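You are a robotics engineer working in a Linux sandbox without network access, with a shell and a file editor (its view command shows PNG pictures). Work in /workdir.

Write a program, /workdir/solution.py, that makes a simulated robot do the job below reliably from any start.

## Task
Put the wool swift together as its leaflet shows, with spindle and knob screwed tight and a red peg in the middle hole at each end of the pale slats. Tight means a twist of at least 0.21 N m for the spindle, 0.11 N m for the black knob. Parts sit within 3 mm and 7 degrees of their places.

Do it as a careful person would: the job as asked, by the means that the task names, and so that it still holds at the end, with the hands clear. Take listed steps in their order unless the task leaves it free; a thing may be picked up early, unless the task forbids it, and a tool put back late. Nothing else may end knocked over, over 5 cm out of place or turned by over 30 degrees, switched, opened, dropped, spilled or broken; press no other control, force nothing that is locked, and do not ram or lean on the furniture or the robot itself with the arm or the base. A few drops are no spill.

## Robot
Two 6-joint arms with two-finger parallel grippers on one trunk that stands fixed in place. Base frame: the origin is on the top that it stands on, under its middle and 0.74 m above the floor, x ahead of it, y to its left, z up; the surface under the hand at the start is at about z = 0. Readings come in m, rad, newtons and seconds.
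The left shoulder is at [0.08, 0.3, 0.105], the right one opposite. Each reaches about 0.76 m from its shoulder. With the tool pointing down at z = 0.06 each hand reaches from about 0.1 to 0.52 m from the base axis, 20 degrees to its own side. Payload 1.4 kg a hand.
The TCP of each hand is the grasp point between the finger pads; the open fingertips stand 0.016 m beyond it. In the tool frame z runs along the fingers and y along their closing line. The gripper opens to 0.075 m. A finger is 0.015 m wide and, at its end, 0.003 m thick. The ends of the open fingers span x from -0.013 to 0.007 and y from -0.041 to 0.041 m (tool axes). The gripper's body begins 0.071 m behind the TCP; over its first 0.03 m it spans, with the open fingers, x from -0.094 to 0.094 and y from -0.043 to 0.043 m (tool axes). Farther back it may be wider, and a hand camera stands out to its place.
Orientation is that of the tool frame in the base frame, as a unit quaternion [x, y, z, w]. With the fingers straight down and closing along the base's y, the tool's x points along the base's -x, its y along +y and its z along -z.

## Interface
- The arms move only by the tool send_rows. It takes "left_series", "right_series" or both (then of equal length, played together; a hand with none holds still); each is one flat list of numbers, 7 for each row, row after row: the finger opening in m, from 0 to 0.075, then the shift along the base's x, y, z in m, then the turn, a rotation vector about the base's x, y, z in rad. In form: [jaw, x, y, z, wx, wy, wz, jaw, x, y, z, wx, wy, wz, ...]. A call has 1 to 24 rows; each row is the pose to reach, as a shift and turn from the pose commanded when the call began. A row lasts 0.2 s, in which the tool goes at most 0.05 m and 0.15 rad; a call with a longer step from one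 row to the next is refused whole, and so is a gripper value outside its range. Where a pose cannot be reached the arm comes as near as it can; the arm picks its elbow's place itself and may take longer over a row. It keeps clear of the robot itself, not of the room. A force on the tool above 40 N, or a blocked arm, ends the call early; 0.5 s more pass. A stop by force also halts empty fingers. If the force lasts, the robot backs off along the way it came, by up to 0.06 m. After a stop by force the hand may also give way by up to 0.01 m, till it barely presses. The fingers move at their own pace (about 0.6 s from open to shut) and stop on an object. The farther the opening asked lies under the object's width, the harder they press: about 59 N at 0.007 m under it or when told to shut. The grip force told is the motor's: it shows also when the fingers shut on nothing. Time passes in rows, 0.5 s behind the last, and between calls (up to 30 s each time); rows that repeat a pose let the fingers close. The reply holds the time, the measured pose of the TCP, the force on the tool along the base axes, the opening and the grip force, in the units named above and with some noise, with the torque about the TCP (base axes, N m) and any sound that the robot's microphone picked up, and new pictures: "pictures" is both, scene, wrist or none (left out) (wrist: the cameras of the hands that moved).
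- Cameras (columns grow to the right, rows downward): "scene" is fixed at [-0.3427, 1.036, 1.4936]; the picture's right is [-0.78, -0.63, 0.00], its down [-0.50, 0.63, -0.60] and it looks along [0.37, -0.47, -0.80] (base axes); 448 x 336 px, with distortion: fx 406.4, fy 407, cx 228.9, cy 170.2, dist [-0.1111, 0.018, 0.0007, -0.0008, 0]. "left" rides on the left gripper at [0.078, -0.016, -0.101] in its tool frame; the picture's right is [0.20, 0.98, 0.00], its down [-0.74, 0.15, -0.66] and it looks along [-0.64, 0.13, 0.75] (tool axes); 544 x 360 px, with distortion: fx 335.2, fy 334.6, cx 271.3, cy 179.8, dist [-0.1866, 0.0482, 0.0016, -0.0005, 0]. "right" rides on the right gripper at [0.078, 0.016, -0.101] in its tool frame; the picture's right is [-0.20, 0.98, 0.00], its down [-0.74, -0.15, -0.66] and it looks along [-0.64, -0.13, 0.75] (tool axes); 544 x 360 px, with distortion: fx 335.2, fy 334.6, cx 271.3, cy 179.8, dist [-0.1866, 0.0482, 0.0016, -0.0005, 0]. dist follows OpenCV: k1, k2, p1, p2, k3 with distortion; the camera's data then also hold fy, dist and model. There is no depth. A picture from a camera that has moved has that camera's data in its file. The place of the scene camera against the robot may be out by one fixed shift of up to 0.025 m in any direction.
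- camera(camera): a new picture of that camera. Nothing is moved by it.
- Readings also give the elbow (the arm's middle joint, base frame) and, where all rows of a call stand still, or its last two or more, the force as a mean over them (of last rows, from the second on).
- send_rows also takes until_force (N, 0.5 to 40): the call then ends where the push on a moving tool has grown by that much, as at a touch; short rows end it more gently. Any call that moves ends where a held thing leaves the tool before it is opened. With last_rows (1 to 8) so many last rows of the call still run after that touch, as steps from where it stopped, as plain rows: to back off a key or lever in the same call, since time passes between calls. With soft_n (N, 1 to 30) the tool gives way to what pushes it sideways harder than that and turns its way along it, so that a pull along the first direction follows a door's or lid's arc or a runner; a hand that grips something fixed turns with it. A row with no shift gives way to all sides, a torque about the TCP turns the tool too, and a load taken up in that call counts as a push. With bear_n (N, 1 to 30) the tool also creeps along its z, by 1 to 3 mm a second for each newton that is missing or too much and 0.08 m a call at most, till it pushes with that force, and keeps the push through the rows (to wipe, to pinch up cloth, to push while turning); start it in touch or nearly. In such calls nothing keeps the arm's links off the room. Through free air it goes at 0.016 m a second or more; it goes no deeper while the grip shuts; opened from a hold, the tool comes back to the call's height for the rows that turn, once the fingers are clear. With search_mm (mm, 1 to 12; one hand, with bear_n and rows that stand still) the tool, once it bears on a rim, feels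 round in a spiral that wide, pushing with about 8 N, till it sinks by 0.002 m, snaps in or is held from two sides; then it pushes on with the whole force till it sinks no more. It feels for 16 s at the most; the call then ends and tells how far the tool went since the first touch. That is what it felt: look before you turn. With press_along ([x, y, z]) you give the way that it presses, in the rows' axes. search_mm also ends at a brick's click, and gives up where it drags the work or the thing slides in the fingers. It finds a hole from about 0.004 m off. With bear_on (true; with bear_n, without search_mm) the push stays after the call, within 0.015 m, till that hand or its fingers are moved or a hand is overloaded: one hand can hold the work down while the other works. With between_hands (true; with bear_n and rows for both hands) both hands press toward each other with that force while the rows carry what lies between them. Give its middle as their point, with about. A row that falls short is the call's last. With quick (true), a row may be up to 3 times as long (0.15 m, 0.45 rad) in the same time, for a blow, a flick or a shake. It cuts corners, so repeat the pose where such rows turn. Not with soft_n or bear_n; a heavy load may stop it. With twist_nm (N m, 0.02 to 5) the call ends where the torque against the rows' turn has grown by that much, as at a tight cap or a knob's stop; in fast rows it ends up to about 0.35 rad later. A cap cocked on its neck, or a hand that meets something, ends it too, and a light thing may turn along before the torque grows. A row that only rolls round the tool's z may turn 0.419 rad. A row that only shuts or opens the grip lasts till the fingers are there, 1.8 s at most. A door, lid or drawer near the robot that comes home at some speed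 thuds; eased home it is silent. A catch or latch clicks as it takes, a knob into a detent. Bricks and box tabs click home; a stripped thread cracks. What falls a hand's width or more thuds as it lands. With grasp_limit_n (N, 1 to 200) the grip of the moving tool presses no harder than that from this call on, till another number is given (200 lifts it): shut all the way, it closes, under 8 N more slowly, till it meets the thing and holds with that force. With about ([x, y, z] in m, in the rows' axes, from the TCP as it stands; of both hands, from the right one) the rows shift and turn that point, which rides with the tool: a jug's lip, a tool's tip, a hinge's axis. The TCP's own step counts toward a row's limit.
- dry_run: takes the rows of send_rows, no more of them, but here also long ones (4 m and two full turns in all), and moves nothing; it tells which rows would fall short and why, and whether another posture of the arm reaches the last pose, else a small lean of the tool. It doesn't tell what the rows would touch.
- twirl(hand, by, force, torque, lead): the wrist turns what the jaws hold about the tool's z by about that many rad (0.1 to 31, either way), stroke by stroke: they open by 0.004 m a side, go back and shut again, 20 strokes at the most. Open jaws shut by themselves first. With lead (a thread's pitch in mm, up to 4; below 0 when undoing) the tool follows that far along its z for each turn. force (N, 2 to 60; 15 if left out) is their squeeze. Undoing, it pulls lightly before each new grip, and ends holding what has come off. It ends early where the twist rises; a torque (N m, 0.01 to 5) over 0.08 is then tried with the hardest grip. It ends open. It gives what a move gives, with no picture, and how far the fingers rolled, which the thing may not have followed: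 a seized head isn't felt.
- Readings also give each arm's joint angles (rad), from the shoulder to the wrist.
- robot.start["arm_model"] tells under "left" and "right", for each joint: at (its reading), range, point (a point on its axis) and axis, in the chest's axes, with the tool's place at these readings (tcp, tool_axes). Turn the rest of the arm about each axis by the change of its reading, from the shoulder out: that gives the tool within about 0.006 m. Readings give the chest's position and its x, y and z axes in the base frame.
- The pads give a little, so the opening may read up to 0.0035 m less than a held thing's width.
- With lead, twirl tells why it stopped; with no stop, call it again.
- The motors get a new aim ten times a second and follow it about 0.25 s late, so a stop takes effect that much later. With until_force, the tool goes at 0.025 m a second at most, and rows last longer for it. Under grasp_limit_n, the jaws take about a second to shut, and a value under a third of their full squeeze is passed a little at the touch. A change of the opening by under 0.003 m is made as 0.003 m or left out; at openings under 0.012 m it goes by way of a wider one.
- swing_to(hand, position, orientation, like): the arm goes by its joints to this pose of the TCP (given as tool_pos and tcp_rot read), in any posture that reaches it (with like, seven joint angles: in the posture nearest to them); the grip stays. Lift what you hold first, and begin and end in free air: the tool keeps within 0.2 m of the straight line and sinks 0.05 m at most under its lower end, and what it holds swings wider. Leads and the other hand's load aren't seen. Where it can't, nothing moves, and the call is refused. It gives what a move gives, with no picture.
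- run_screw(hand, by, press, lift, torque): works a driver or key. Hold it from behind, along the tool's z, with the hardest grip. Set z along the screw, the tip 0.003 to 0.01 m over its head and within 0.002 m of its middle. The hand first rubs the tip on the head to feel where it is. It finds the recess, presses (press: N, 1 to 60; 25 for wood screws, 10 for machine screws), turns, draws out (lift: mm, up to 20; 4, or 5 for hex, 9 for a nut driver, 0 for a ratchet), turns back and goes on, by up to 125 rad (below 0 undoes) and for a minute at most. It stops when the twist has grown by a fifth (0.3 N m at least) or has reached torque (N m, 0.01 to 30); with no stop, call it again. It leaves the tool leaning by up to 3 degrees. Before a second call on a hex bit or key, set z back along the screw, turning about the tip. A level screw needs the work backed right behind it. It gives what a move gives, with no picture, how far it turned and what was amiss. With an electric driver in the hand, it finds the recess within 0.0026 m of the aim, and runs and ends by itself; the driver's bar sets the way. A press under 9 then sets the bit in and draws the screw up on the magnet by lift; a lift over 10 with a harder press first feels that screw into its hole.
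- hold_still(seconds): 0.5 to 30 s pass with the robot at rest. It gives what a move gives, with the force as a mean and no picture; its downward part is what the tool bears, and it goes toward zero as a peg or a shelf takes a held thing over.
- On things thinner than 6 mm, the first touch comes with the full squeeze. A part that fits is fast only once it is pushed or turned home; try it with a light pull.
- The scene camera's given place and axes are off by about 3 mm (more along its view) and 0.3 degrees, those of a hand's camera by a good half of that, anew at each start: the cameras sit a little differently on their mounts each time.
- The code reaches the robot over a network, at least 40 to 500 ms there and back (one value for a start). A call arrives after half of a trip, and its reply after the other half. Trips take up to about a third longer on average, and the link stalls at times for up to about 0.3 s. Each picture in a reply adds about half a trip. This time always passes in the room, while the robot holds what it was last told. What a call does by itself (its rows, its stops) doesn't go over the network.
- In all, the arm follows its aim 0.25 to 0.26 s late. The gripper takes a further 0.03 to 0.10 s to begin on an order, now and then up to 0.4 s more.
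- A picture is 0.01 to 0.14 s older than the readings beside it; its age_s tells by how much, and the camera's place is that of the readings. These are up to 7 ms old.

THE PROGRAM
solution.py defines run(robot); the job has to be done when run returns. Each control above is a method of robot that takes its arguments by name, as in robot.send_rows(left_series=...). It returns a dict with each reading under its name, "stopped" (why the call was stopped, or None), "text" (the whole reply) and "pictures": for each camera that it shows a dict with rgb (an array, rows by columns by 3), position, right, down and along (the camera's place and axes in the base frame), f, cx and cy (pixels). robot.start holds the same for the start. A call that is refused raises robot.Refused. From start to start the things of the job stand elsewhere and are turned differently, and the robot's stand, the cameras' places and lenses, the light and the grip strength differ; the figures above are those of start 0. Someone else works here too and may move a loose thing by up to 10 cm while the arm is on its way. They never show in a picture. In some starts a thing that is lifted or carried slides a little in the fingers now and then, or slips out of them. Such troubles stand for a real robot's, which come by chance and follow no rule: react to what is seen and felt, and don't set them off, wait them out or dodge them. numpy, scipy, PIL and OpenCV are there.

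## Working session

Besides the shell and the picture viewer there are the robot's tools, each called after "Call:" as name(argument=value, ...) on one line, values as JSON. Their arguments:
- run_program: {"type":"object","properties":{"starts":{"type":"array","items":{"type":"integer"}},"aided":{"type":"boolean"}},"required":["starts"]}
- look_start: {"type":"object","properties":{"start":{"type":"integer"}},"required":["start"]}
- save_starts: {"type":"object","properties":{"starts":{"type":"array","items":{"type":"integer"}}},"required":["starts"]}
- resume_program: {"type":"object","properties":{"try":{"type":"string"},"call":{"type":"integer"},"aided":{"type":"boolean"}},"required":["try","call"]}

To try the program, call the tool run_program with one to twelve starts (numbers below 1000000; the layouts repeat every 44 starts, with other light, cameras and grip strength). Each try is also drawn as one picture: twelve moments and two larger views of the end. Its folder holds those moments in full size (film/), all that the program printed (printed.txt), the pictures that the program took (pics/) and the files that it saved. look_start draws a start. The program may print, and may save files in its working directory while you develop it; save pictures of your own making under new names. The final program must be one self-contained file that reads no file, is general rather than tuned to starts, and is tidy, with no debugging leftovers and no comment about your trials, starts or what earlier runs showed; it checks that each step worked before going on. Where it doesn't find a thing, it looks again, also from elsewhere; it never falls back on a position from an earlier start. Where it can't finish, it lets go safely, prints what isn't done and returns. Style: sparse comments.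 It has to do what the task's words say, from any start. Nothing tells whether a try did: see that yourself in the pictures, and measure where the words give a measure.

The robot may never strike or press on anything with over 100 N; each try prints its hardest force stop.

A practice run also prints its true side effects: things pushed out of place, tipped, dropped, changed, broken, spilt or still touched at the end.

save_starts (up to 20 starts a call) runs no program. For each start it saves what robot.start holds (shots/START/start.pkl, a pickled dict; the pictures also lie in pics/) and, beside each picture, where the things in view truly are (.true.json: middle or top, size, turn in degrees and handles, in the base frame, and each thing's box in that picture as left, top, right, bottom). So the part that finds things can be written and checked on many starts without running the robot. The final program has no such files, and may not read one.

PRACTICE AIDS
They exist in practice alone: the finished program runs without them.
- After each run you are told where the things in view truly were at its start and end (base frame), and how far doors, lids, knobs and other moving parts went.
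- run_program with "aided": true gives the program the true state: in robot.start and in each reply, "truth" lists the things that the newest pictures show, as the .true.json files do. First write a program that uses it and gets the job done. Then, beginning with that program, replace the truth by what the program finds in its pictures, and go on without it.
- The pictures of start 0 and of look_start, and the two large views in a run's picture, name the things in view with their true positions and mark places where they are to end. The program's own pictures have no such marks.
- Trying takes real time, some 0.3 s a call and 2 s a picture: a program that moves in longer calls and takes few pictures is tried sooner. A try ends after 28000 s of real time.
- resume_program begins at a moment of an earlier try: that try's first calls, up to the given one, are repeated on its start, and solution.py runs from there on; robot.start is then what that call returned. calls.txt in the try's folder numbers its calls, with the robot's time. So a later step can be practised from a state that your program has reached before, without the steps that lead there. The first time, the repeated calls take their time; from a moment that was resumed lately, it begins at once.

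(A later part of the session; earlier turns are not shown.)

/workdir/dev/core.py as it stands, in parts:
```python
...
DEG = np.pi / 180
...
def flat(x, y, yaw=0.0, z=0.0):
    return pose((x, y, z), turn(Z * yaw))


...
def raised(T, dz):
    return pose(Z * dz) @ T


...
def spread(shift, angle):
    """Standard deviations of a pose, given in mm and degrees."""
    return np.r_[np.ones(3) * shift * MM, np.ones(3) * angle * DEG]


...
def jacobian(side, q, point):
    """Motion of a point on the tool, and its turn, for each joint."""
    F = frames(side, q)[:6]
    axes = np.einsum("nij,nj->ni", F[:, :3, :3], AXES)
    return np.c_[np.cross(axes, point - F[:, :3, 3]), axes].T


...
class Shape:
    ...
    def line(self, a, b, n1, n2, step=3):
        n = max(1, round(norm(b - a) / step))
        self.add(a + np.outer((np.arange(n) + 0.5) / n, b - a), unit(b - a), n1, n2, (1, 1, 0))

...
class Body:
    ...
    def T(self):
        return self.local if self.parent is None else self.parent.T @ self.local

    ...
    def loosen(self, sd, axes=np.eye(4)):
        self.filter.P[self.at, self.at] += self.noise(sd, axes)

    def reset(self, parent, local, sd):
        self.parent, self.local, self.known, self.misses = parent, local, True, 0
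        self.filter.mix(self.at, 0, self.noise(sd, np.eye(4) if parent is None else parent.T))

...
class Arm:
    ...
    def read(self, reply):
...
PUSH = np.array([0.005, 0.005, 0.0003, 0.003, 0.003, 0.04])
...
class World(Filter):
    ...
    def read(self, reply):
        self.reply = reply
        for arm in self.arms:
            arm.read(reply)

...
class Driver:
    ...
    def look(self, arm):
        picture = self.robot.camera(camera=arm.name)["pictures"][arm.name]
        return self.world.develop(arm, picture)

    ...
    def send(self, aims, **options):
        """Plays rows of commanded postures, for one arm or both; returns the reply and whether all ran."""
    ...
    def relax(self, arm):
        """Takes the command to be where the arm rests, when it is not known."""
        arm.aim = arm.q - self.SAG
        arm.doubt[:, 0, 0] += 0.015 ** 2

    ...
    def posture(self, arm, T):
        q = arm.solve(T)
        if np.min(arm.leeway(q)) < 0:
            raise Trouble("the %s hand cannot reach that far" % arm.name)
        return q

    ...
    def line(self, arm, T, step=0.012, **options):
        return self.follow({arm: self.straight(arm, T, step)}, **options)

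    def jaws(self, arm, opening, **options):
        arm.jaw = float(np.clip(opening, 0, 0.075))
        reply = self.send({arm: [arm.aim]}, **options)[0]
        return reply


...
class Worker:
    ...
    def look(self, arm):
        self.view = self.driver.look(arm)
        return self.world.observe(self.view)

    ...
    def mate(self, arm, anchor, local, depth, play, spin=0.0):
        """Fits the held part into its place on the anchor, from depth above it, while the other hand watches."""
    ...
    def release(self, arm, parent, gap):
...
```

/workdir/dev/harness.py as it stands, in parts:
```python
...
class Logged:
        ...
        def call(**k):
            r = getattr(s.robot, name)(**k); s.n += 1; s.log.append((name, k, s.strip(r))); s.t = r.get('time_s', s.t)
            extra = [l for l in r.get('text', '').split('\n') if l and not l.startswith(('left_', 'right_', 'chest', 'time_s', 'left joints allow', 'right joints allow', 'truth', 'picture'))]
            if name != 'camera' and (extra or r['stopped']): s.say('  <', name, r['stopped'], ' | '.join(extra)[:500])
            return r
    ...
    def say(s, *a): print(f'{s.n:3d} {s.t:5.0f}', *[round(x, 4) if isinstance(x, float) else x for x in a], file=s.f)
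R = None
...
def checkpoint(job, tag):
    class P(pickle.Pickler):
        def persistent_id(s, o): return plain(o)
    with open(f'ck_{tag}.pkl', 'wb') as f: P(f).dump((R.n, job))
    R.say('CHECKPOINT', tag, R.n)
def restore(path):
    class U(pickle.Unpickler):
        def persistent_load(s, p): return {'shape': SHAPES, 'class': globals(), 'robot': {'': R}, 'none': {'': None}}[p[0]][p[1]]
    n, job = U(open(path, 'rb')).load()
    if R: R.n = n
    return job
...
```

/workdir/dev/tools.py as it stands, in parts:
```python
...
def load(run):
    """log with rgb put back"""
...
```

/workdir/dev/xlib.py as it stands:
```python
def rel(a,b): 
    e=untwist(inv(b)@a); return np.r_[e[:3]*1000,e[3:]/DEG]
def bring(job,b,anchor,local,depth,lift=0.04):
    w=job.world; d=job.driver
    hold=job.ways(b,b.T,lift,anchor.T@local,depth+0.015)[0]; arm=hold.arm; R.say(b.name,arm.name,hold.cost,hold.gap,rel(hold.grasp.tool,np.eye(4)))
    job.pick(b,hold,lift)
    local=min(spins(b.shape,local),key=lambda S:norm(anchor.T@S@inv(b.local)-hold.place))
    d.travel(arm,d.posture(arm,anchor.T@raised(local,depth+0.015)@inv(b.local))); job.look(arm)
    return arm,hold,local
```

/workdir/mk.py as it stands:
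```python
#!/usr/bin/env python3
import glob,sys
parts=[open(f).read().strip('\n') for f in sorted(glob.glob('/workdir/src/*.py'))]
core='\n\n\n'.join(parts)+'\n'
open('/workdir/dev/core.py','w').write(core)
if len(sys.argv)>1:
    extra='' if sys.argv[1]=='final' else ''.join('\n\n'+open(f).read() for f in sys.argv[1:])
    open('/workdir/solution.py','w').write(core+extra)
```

```bash
cd /workdir && ./dbg 0 '' 300
```

```text
/workdir/runs/021_start3
157 344 0.0 turned -0.0106 30.8 -0.11 0.0304
158 346 0.04 turned -0.0073 29.4 0.02 0.0304
159 348 0.08 turned 0.0013 29.7 0.36 0.0304
160 349 0.12 turned 0.0254 28.5 0.36 0.0304
161 351 0.16 turned 0.0527 28.9 0.41 0.0304
162 352 0.2 turned 0.1006 27.9 0.37 0.0304
163 354 0.24 turned 0.1516 28.3 0.27 0.0304
164 356 0.28 turned 0.1858 28.9 0.32 0.0304
165 357 0.32 turned 0.2139 27.7 0.4 0.0304
166 359 0.36 turned 0.2505 28.6 0.46 0.0304
167 360 0.4 turned 0.2802 26.5 0.51 0.0304
168 362 0.44 turned 0.3122 27.8 0.58 0.0304
169 364 0.48 turned 0.3469 27.1 0.67 0.0304
170 365 0.52 turned 0.38 27.2 0.67 0.0304
171 367 0.56 turned 0.4397 28.4 0.51 0.0306
172 368 0.44 turned 0.4316 25.9 -0.26 0.0306
173 370 0.4 turned 0.4034 26.3 -0.3 0.0306
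174 371 0.36 turned 0.375 26.1 -0.39 0.0304
175 373 0.32 turned 0.3405 26.5 -0.45 0.0304
176 374 0.28 turned 0.3121 25.8 -0.55 0.0304
177 376 0.24 turned 0.2755 26.1 -0.65 0.0304
178 377 0.2 turned 0.2338 26.4 -0.54 0.0304
179 379 0.16 turned 0.1836 25.1 -0.44 0.0304
180 380 0.12 turned 0.1334 26.8 -0.33 0.0304
181 382 0.08 turned 0.0802 25.5 -0.27 0.0304
182 384 0.04 turned 0.0414 27.1 -0.21 0.0304
182 384 real 86 cpu 1
```

```bash
cd /workdir && cat > dev/x2.py <<'E'
def main(robot):
    job=restore('/workdir/runs/020_start3/ck_seated.pkl'); w=job.world; d=job.driver; arm=w.arms[1]; R.n=170
    w.read(robot.start); d.call('hold_still',seconds=0.5); arm.aim=arm.aim*0+arm.q-d.SAG
    lag=pickle.load(open('/workdir/runs/020_start3/log.pkl','rb'))
    c=d.posture(arm,arm.T); d.relax(arm); arm.aim=arm.aim-15*jacobian(arm.side,c,arm.T[:3,3])[2]/d.STIFFNESS-np.r_[0,0,0,0,0,0.08]
    d.send({arm:[arm.q-d.SAG]}); d.jaws(arm,0.06); d.line(arm,raised(arm.T,0.07))
    w.base.reset(None,flat(0.248,0.008,-64*DEG),PUSH); w.spindle.reset(w.base,flat(0,0,0,0.003),spread(0.3,0.3)); job.look(arm); R.say(rel(w.base.T,np.eye(4)),rel(w.spindle.local,np.eye(4)))
    def do(b,local,depth,play,spin=0):
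        arm,hold,local=bring(job,b,w.spindle,local,depth); checkpoint(job,b.name[:3]+'_over')
        job.mate(arm,w.spindle,local,depth,play,spin); b.loosen(spread(0.5,1)); job.release(arm,w.spindle,hold.gap); R.say('placed',rel(b.local,local)); checkpoint(job,b.name[:3]+str(R.n))
    discs=sorted(w.discs,key=lambda b:b.T[0,3])
    do(discs[0],flat(0,0,0,0.041),0.047,0.0007)
    do(w.lower,flat(0,0,np.pi/4,0.050),0.038,0.0007)
    do(w.upper,flat(0,0,3*np.pi/4,0.050),0.029,0.0007,0.05)
    do(discs[1],flat(0,0,0,0.068),0.020,0.0007)
E
./mk.py dev/harness.py dev/xlib.py dev/x2.py
```

```text
(no output)
```

Call:
resume_program(try="020_start3", call=170)

```text
start 3: the program ran to its end; ended at 441 s after 39 calls; force stops 0; side effects: none; picture: runs/022_start3/film.png
truly, at the start (base frame, m): threaded base slat middle [0.387, 0.028, 0.009], turned 30.0 degrees; dark cross slat middle [0.335, 0.175, 0.009], turned 177.0 degrees; pale swift slat middle [0.381, 0.313, 0.009], turned 178.0 degrees; pale swift slat middle [0.283, 0.413, 0.009], turned -167.0 degrees; red peg middle [0.411, -0.261, 0.065], turned 90.0 degrees; red peg middle [0.468, -0.262, 0.065], turned 88.0 degrees; red peg middle [0.409, -0.321, 0.065], turned 88.0 degrees; red peg middle [0.466, -0.322, 0.065], turned 88.0 degrees; bearing disc middle [0.352, -0.452, 0.005], turned -68.0 degrees; bearing disc middle [0.498, -0.13, 0.005], turned 100.0 degrees; spindle middle [0.297, -0.28, 0.016], turned -179.0 degrees; black knob middle [0.216, -0.306, 0.014], turned 119.0 degrees; peg block middle [0.409, -0.291, 0.013], turned -92.0 degrees; wool swift leaflet middle [0.643, -0.016, 0.133], turned -88.0 degrees; turned column middle [0.463, -0.62, 0.04], turned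 90.0 degrees
truly, at the end (base frame, m): threaded base slat middle [0.248, 0.008, 0.009], turned -64.0 degrees; dark cross slat middle [0.248, 0.008, 0.009], turned 27.0 degrees; pale swift slat middle [0.447, 0.299, 0.009], turned 178.0 degrees; pale swift slat middle [0.283, 0.413, 0.009], turned -167.0 degrees; red peg middle [0.411, -0.261, 0.065], turned 90.0 degrees; red peg middle [0.468, -0.262, 0.065], turned 88.0 degrees; red peg middle [0.409, -0.321, 0.065], turned 88.0 degrees; red peg middle [0.466, -0.322, 0.065], turned 88.0 degrees; bearing disc middle [0.248, 0.007, 0.048], turned 33.0 degrees; bearing disc middle [0.498, -0.13, 0.005], turned 100.0 degrees; black knob middle [0.216, -0.306, 0.014], turned 119.0 degrees; yellow cotton reel middle [0.288, -0.525, 0.023], turned 90.0 degrees; red cotton reel middle [0.278, -0.6, 0.023], turned 90.0 degrees; blue cotton reel middle [0.283, -0.675, 0.023], turned 90.0 degrees; orange cotton reel middle [0.378, -0.52, 0.023], turned 90.0 degrees; green cotton reel middle [0.368, -0.595, 0.023], turned 90.0 degrees
<run_path>.Trouble: the lower pale slat is not where it was
```

```bash
cd /workdir && ./dbg 0 '' 160
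```

```text
/workdir/runs/022_start3
175 367 v1 r Mcro:118,0.98,1.0,1 spi:113,0.60,1.0,1
175 367 [246.94 4.95 0.15 -0.21 0.08 -63.13] [ 0. 0.05 3.02 -0.06 -0.09 -0. ]
175 367 disc right 0.681 0.06 [ -4.67 0. 17.85 0. 157.08 0. ]
181 382 settle [-0.93 -1.34 1.61]
182 383 settle [0.87 1.07 0.13]
183 385 grip 0.0378 55.4 0.04
188 396 v5 r Mbas:140,1.00,0.8,1 Mcro:46,0.86,0.6,1 !spi:87,0.51,1.0,1
188 396 CHECKPOINT dis_over 188
190 404 watch left 2.5721 [ 0.09 -0.89 -0.44] 0.2991
192 406 v6 l Mbas:148,0.94,0.7,1
192 406 seen left [-0.45 0.18 55.83] [0.91 0.38 0.49]
193 406 v7 r Mcro:47,0.90,0.7,1 !spi:85,0.47,1.0,1 Mdis:44,0.89,0.7,0
193 406 seen right [-1.4 -0.12 55.39] [1.37 4.85 0.44]
193 406 align 0 2.06 [-0.78 0.89 -0.28] 25 [ 0. -0. -4.55 -1.81 -0. -0. ]
194 410 align 1 0.82 [ 0.06 0.03 -0.15] 14 [ 0. 1.08 -0. 0. -0. 0.26]
195 412 entry [ 0.06 0.05 45.89] [-0.9 -1.1 0.6]
196 413 sink [ 1. 0.15 42.18] [2.7 2.6 2.6]
197 415 sink [-0.39 0.33 34.27] [0.8 0.7 1. ]
198 418 sink [ 0. 0.47 23. ] [0.9 0.3 1. ]
199 420 sink [-0.08 0.74 12.31] [0.5 0.3 0.9]
200 422 sink [-0.57 0.12 1.06] [0.4 0.2 1.2]
201 422 v8 l Mbas:124,0.89,0.6,1 peg:50,0.66,0.7,0
201 422 seen left [ 0.75 -0.18 1.64] [1. 0.33 0.63]
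202 422 v9 r spi:83,0.63,0.9,2 Mcro:51,0.84,1.0,1
202 422 seen right [0.2 2.15 1.35] [0.59 1.76 0.37]
205 427 v10 r Mbas:255,0.98,0.8,1 Mcro:89,0.78,1.0,1 spi:79,0.63,0.9,3
205 427 placed [-0.37 0.23 0.32 -0.33 0.02 0.05]
205 427 CHECKPOINT dis205 205
205 427 lower pale slat left 0.544 0.054 [ 28.52 0. 19.59 0. 157.08 0. ]
209 440 v11 l !low:231,0.13,0.5,3
209 440 run:1575 | main:1606 | do:1602 | bring:1588 | pick:1402 <run_path>.Trouble: the lower pale slat is not where it was
209 440 real 120 cpu 6
```

```bash
cd /workdir && ls && wc -l src/*.py dev/*.py && cat mk.py && ls runs | tail -30
```

```text
dbg
dev
mk.py
pics
runs
shots
solution.py
src
start0
tmp
vw
    99 src/01_math.py
    73 src/02_kin.py
   183 src/03_shapes.py
   204 src/04_vision.py
   283 src/05_world.py
   130 src/06_find.py
   176 src/07_plan.py
   138 src/08_motion.py
   221 src/09_skills.py
    83 dev/base0.py
  1520 dev/core.py
    58 dev/harness.py
    23 dev/tools.py
   130 dev/vis0.py
    18 dev/x1.py
    15 dev/x2.py
    10 dev/x3.py
     9 dev/xlib.py
  3373 total
#!/usr/bin/env python3
import glob,sys
parts=[open(f).read().strip('\n') for f in sorted(glob.glob('/workdir/src/*.py'))]
core='\n\n\n'.join(parts)+'\n'
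open('/workdir/dev/core.py','w').write(core)
if len(sys.argv)>1:
    extra='' if sys.argv[1]=='final' else ''.join('\n\n'+open(f).read() for f in sys.argv[1:])
    open('/workdir/solution.py','w').write(core+extra)
002_start1
005_start1
006_start0
007_start1
008_start1
008_start2
009_start1
010_start11
010_start16
010_start20
010_start21
010_start25
010_start27
010_start3
010_start38
010_start40
010_start9
011_start3
012_start3
013_start3
014_start3
015_start3
016_start3
017_start3
018_start3
019_start3
020_start3
021_start3
022_start3
```

```bash
cd /workdir && cat src/01_math.py src/02_kin.py src/03_shapes.py
```

```text
"""Assembles the wool swift. Lengths are in m, poses are 4 x 4 matrices in the base frame."""
import copy
import itertools
from collections import namedtuple

import cv2
import numpy as np
from numpy.linalg import norm
from scipy import ndimage
from scipy.linalg import block_diag
from scipy.spatial import ConvexHull
from scipy.spatial.transform import Rotation

X, Y, Z = np.eye(3)
MM = 0.001
DEG = np.pi / 180


class Trouble(Exception):
    """A step could not be done as planned."""


class Blocked(Trouble):
    """There is no free way to a pose."""


class Stopped(Trouble):
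    """A move ended before its goal."""


# ---------------------------------------------------------------- geometry

def turn(v):
    return cv2.Rodrigues(np.array(v, float))[0]


def rotvec(R):
    return Rotation.from_matrix(R).as_rotvec()


def pose(p=(0, 0, 0), R=np.eye(3)):
    T = np.eye(4)
    T[:3, :3], T[:3, 3] = R, p
    return T


def flat(x, y, yaw=0.0, z=0.0):
    return pose((x, y, z), turn(Z * yaw))


def inv(T):
    return pose(-T[:3, :3].T @ T[:3, 3], T[:3, :3].T)


def apply(T, P):
    return np.asarray(P) @ T[:3, :3].T + T[:3, 3]


def twist(v):
    return pose(v[:3], turn(v[3:]))


def untwist(T):
    return np.r_[T[:3, 3], rotvec(T[:3, :3])]


def adjoint(T):
    A = np.zeros((6, 6))
    A[:3, :3] = A[3:, 3:] = T[:3, :3]
    A[:3, 3:] = np.cross(T[:3, 3], T[:3, :3].T).T
    return A


def raised(T, dz):
    return pose(Z * dz) @ T


def heading(T, axis=0):
    return np.arctan2(T[1, axis], T[0, axis])


def wrap(a, period=2 * np.pi):
    return (a + period / 2) % period - period / 2


def unit(v):
    return v / (norm(v, axis=-1, keepdims=True) + 1e-12)


def between(a, b):
    """The shortest rotation that takes direction a to b."""
    w = np.cross(a, b)
    return turn(unit(w) * np.arctan2(norm(w), a @ b))


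def spread(shift, angle):
    """Standard deviations of a pose, given in mm and degrees."""
    return np.r_[np.ones(3) * shift * MM, np.ones(3) * angle * DEG]


# ---------------------------------------------------------------- arm kinematics
# Joints: azimuth, shoulder, elbow, wrist pitch, wrist swing, roll. All zero is the
# upper arm upright, the forearm level and the tool pointing down.

SIDES = {"left": 1, "right": -1}
AXES = np.array([Z, Y, Y, Y, X, Z])
LINKS = np.array([(0.02, 0, 0.045), (0, 0, 0.264), (0.245, 0, 0.06), (0, 0, -0.074),
                  (0, 0, 0), (-0.044, 0, -0.1663)])
DOWN = np.diag([-1.0, 1, -1])
LOW = np.array([-2.58, -1.535, -1.535, -3.106, -1.535, -2.059])
HIGH = np.array([2.58, 2.059, 1.483, -0.035, 1.535, 2.059])


def foot(side):
    return np.array([0.06, 0.3 * side, 0.06])


def frames(side, q):
    """The frames before each joint and of the tool, for one or many postures."""
    q = np.asarray(q)
    F = np.zeros(q.shape[:-1] + (7, 4, 4))
    F[..., 0, :, :] = pose(foot(side))
    for i in range(6):
        K = np.cross(np.eye(3), AXES[i])
        a = q[..., i, None, None]
        R = F[..., i, :3, :3] @ (np.eye(3) + np.sin(a) * K + (1 - np.cos(a)) * (K @ K))
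        F[..., i + 1, :3, :3] = R @ DOWN if i == 5 else R
        F[..., i + 1, :3, 3] = F[..., i, :3, 3] + R @ LINKS[i]
    F[..., 3, 3] = 1
    return F


def forward(side, q):
    return frames(side, q)[..., 6, :, :]


def inverse(side, T):
    """The posture for one or many tool poses; not a number where there is none."""
    R = T[..., :3, :3] @ DOWN
    w = T[..., :3, 3] - R @ LINKS[5] - foot(side)
    azimuth = np.arctan2(w[..., 1], w[..., 0])
    c, s = np.cos(azimuth)[..., None], np.sin(azimuth)[..., None]
    ahead, across = c * R[..., 0, :] + s * R[..., 1, :], c * R[..., 1, :] - s * R[..., 0, :]
    pitch = np.arctan2(ahead[..., 2], R[..., 2, 2])
    r = np.hypot(w[..., 0], w[..., 1]) - 0.02 + 0.074 * np.sin(pitch)
    z = w[..., 2] - 0.045 + 0.074 * np.cos(pitch)
    d, upper, fore = np.hypot(r, z), 0.264, norm(LINKS[2])
    with np.errstate(invalid="ignore"):
        shoulder = np.arctan2(r, z) - np.arccos((d * d + upper ** 2 - fore ** 2) / (2 * d * upper))
    slope = np.arctan2(r - upper * np.sin(shoulder), z - upper * np.cos(shoulder))
    slope = slope - np.arctan2(0.245, 0.06)
    return np.stack([azimuth, shoulder, slope - shoulder, pitch - slope,
                     -np.arcsin(np.clip(across[..., 2], -1, 1)),
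                     np.arctan2(across[..., 0], across[..., 1])], -1)


def leeway(q):
    """How far the nearest joint is from its end."""
    return np.nan_to_num(np.minimum(q - LOW, HIGH - q), nan=-9).min(-1)


def jacobian(side, q, point):
    """Motion of a point on the tool, and its turn, for each joint."""
    F = frames(side, q)[:6]
    axes = np.einsum("nij,nj->ni", F[:, :3, :3], AXES)
    return np.c_[np.cross(axes, point - F[:, :3, 3]), axes].T


def downward(yaw, pitch=0.0):
    """Tool axes: closing across the heading yaw, the fingers leaning along it by pitch."""
    return turn(Z * yaw) @ turn(-Y * pitch) @ DOWN

# ---------------------------------------------------------------- shapes (given in mm)

AROUND = np.array([turn(Z * a) @ X for a in np.arange(12) * np.pi / 6])


class Shape:
    """Edges to look for, and a bulk of rounded boxes: middle, half size, corner radius."""

    def __init__(self, colour, boxes):
        self.colour, self.boxes = colour, np.array(boxes, float).reshape(-1, 7) * MM
        # An edge sample: point, tangent, both face normals, sharp, in the part's colour, faceted.
        self.edges, self.flanks = np.zeros((0, 15)), np.zeros((0, 6))
        self.rests = [np.eye(4)]
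        self.solids, balls = np.zeros((len(self.boxes), 14, 4)), [np.zeros((0, 4))]
        for planes, (middle, half, (r,)) in zip(self.solids, (np.split(b, [3, 6]) for b in self.boxes)):
            planes[:, :3] = np.vstack([AROUND, Z, -Z])
            reach = np.r_[abs(AROUND) @ (half - r) + 0.966 * r, half[2], half[2]]
            planes[:, 3] = -reach - planes[:, :3] @ middle
            size = half.min()
            if r > size:
                grid = np.vstack([AROUND * (r - size), (0, 0, 0)])
            else:
                grid = np.array(list(itertools.product(*(
                    np.linspace(size - h, h - size, min(1 + int(1.5 * (h - size) / size + 0.9), 15))
                    for h in half))))
            balls.append(np.c_[grid + middle, np.full(len(grid), size)])
        self.balls = np.vstack(balls)

    def add(self, *columns):
        n = len(columns[0])
        rows = np.hstack([np.broadcast_to(c, (n, 3)) for c in columns])
        self.edges = np.vstack([self.edges, rows * np.r_[MM, MM, MM, np.ones(12)]])

    def line(self, a, b, n1, n2, step=3):
        n = max(1, round(norm(b - a) / step))
        self.add(a + np.outer((np.arange(n) + 0.5) / n, b - a), unit(b - a), n1, n2, (1, 1, 0))

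    def ring(self, x, y, z, r, n1, n2, flags=(1, 1, 0)):
        a = np.linspace(0, 2 * np.pi, max(16, int(3 * r)), endpoint=False)
        out = np.c_[np.cos(a), np.sin(a), 0 * a]
        self.add(out * r + (x, y, z), np.cross(Z, out), out * n1[0] + Z * n1[1],
                 out * n2[0] + Z * n2[1], flags)

    def hole(self, x, y, z, r, up=1):
        self.ring(x, y, z, r, (0, up), (0, up))

    def prism(self, section, half_width, step=3):
        """The edges of an outline in x and z, counterclockwise, drawn out along y."""
        corners = np.array([(x, 0, z) for x, z in section], float)
        sides = np.roll(corners, -1, 0) - corners
        normals = unit(np.cross(Y, sides))
        for i, (a, side) in enumerate(zip(corners, sides)):
            for y in (-Y, Y):
                self.line(a + y * half_width, a + side + y * half_width, normals[i], y, step)
            if side @ normals[i - 1] < 0:
                self.line(a - Y * half_width, a + Y * half_width, normals[i - 1], normals[i], step)
        return self

    def placed(self, T):
        return [(inv(T @ pose(box[:3])), box[3:6], box[6]) for box in self.boxes]

    def outline(self, eye):
        """The edge samples that face the eye, and which of them lie on the silhouette."""
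        rows = [self.edges]
        r, z, nr, nz, tinted, faceted = self.flanks.T
        c = (nr * r - nz * (eye[2] - z)) / (nr * np.hypot(*eye[:2]) + 1e-12)
        for way in (-1, 1):
            a = np.arctan2(eye[1], eye[0]) + way * np.arccos(np.clip(c, -1, 1))
            out = np.c_[np.cos(a), np.sin(a), 0 * a]
            normal = out * nr[:, None] + np.outer(nz, Z)
            rows.append(np.c_[out * r[:, None] + np.outer(z, Z), np.outer(nr, Z) - out * nz[:, None],
                              normal, normal, 0 * a, tinted, faceted][abs(c) < 0.95])
        E = np.vstack(rows)
        sight = unit(eye - E[:, :3])
        a, b = (sight * E[:, 6:9]).sum(1), (sight * E[:, 9:12]).sum(1)
        rim = (a * b < 0) | (np.arange(len(E)) >= len(self.edges))
        keep = np.where(E[:, 12] > 0, np.maximum(a, b) > 0.08, rim)
        return E[keep], rim[keep]


def clearance(points, boxes):
    """The distance from points to the nearest box; a box is its inverse pose, half size and radius."""
    nearest = np.full(points.shape[:-1], 9.0)
    for Ti, half, r in boxes:
        d = abs(apply(Ti, points)) - half
        x, y, z = d[..., 0] + r, d[..., 1] + r, d[..., 2]
        d = np.hypot(np.maximum(x, 0), np.maximum(y, 0)) + np.minimum(np.maximum(x, y), 0) - r
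        nearest = np.minimum(nearest, np.hypot(np.maximum(d, 0), np.maximum(z, 0)) + np.minimum(np.maximum(d, z), 0))
    return nearest


def slat(colour, length, notch_up, bore, holes=()):
    h, n = length / 2, 17.6
    low = 0 if notch_up else 9
    shape = Shape(colour, [(s * (h + n) / 2, 0, 9, (h - n) / 2, 17, 9, 0) for s in (-1, 1)]
                  + [(0, 0, low + 4.5, n, 17, 4.5, 0)])
    section = [(-h, 0), (h, 0), (h, 18), (n, 18), (n, 9), (-n, 9), (-n, 18), (-h, 18)]
    shape.prism(section if notch_up else [(x, 18 - z) for x, z in section[::-1]], 17)
    shape.hole(0, 0, low + 9, bore / 2)
    for x in holes:
        shape.hole(x, 0, 18, 5.5)
        shape.hole(-x, 0, 18, 5.5)
    return shape


def turned(colour, profile, barrels, steel=0, faceted=99):
    """A round part from its profile (radius, height) and barrels (radius, bottom, top)."""
    shape = Shape(colour, [(0, 0, (a + b) / 2, r, r, (b - a) / 2, r) for r, a, b in barrels])
    points = np.array(profile, float)
    steps = np.diff(points, axis=0)
    normals = unit(steps[:, ::-1] * (1, -1))
    for i in range(1, len(steps)):
        r, z = points[i]
        flags = (r > steel, r > faceted)
        if steps[i] @ normals[i - 1] < 0:
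            shape.ring(0, 0, z, r, normals[i - 1], normals[i], (normals[i] @ normals[i - 1] < 0.5, *flags))
        n = round(steps[i, 1] / 2)
        rows = [(*(points[i] + steps[i] * (k + 0.5) / n) * MM, *normals[i], *flags) for k in range(n)]
        shape.flanks = np.vstack([shape.flanks] + rows)
    return shape


def fingers(gap):
    """The edges of the fingers that their own camera sees."""
    shape = Shape("black", [])
    for s in (-1, 1):
        pad, tip, neck, root, knee, heel = (np.array(
            [(6.23, 1.7, 15.63), (6.23, 2.8, 15.63), (6.23, 7.6, -11.67), (6.23, 21.47, -45),
             (-23, 1.06, -1), (-42.54, 1.06, -30)]) + Y * gap / MM / 2) * (1, s, 1)
        shape.line(pad, (pad + tip) / 2, X, Z, 0.2)
        shape.line(tip + 0.06 * (neck - tip), neck, X, Y * s, 1.5)
        shape.line(neck, root, X, Y * s, 1.5)
        shape.line(knee, heel, -Y * s, -X, 1.5)
    return shape


def hand_solids(gap):
    """What the gripper hides from its own camera."""
    tip = [(7, 0, 17), (-5, 0, 17), (7, 3.7, 17)]
    neck = [(7, 8.4, -11), (-31, 0, -11), (7, 0, -11), (-31, 5, -11)]
    root = [(7, 24.5, -50), (7, 25, -70), (7, 0, -70), (-65, 0, -62), (-65, 15, -62), (-65, 0, -70)]
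    lumps = [(np.array(lump) * MM + Y * gap / 2) * (1, s, 1)
             for s in (-1, 1) for lump in (tip + neck, neck + root)]
    lumps.append(np.array(list(itertools.product((-90, 8), (-65, 65), (-61, -90)))) * MM)
    return np.array([np.resize(np.unique(ConvexHull(lump).equations.round(6), axis=0), (14, 4))
                     for lump in lumps])


BASE = slat("dark", 280, True, 8.3)
CROSS = slat("dark", 280, False, 10)
LOWER = slat("pale", 340, True, 11, (90, 122, 154))
UPPER = slat("pale", 340, False, 11, (90, 122, 154))
SPINDLE = turned("dark", [(0, 0), (2.8, 0), (4, 1.2), (4, 15), (15.3, 15), (16.3, 16), (16.3, 40), (15.3, 41),
                          (5, 41), (5, 77), (4, 78), (4, 86.8), (2.8, 88), (0, 88)],
                 [(4, 0, 15), (16.3, 15, 41), (5, 41, 78), (4, 78, 88)], steel=6, faceted=15)
DISC = turned("white", [(0, 0), (20, 0), (20, 9), (0, 9)], [(20, 0, 9)])
DISC.hole(0, 0, 9, 5.5)
KNOB = turned("black", [(0, 0), (11, 0), (11, 10), (15.7, 10), (15.7, 26.5), (14.2, 28), (0, 28)],
              [(11, 0, 10), (15.7, 10, 26.5)], faceted=14)
PEG = turned("red", [(0, 0), (4, 0), (5, 1), (5, 16), (8, 16), (8, 96), (11, 101), (11, 106), (7, 110), (0, 110)],
             [(5, 0, 16), (8, 16, 110), (11, 101, 106)])
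BLOCK = Shape("pale", [(0, 0, 13, 80, 52, 13, 0)]).prism([(-80, 0), (80, 0), (80, 26), (-80, 26)], 52)
BLOCK_PEGS = [flat(x * MM, y * MM, 0, 10 * MM) for x in (1.5, 58.5) for y in (-30, 30)]
BLOCK_SPINDLE = flat(-56 * MM, 0, 0, 11 * MM)
LEAFLET = Shape("white", [(70, 0, 148.5, 70, 210, 148.5, 0)])
for ends, outward in (([(0, -210, 0), (0, 210, 0)], -Z), ([(0, -210, 297), (0, 210, 297)], Z),
                      ([(0, -210, 0), (0, -210, 297)], -Y), ([(0, 210, 0), (0, 210, 297)], Y)):
    LEAFLET.line(*np.array(ends, float), -X, unit(X + 0.2 * outward), 8)


def lying(height, middle, slope=0.0):
    return pose(Z * height * MM, turn(Y * (np.pi / 2 - slope))) @ pose(-Z * middle * MM)


LEAFLET.rests = [pose(R=turn(Y * 26.8 * DEG))]
SPINDLE.rests = [lying(16, 28)]
PEG.rests = [lying(9.6, 62, 0.035)]

UPPER_ARM = Shape(None, [(0, 0, -110, 40, 45, 150, 30)])
FOREARM = Shape(None, [(-125, 0, -5, 165, 42, 45, 0)])
HAND = Shape(None, [(-44, 0, -150, 45, 45, 70, 45), (0, 0, -90, 96, 65, 30, 0), (-25, 0, -25, 35, 55, 42, 0)])
STAND = Shape(None, [(0, 0, 40, 60, 60, 40, 60), (-15, 0, 400, 45, 45, 400, 45)]
              + [box for y in (-300, 300) for box in ((60, y, 6, 37, 101, 6, 0), (62, y, 70, 50, 50, 70, 50))])
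```

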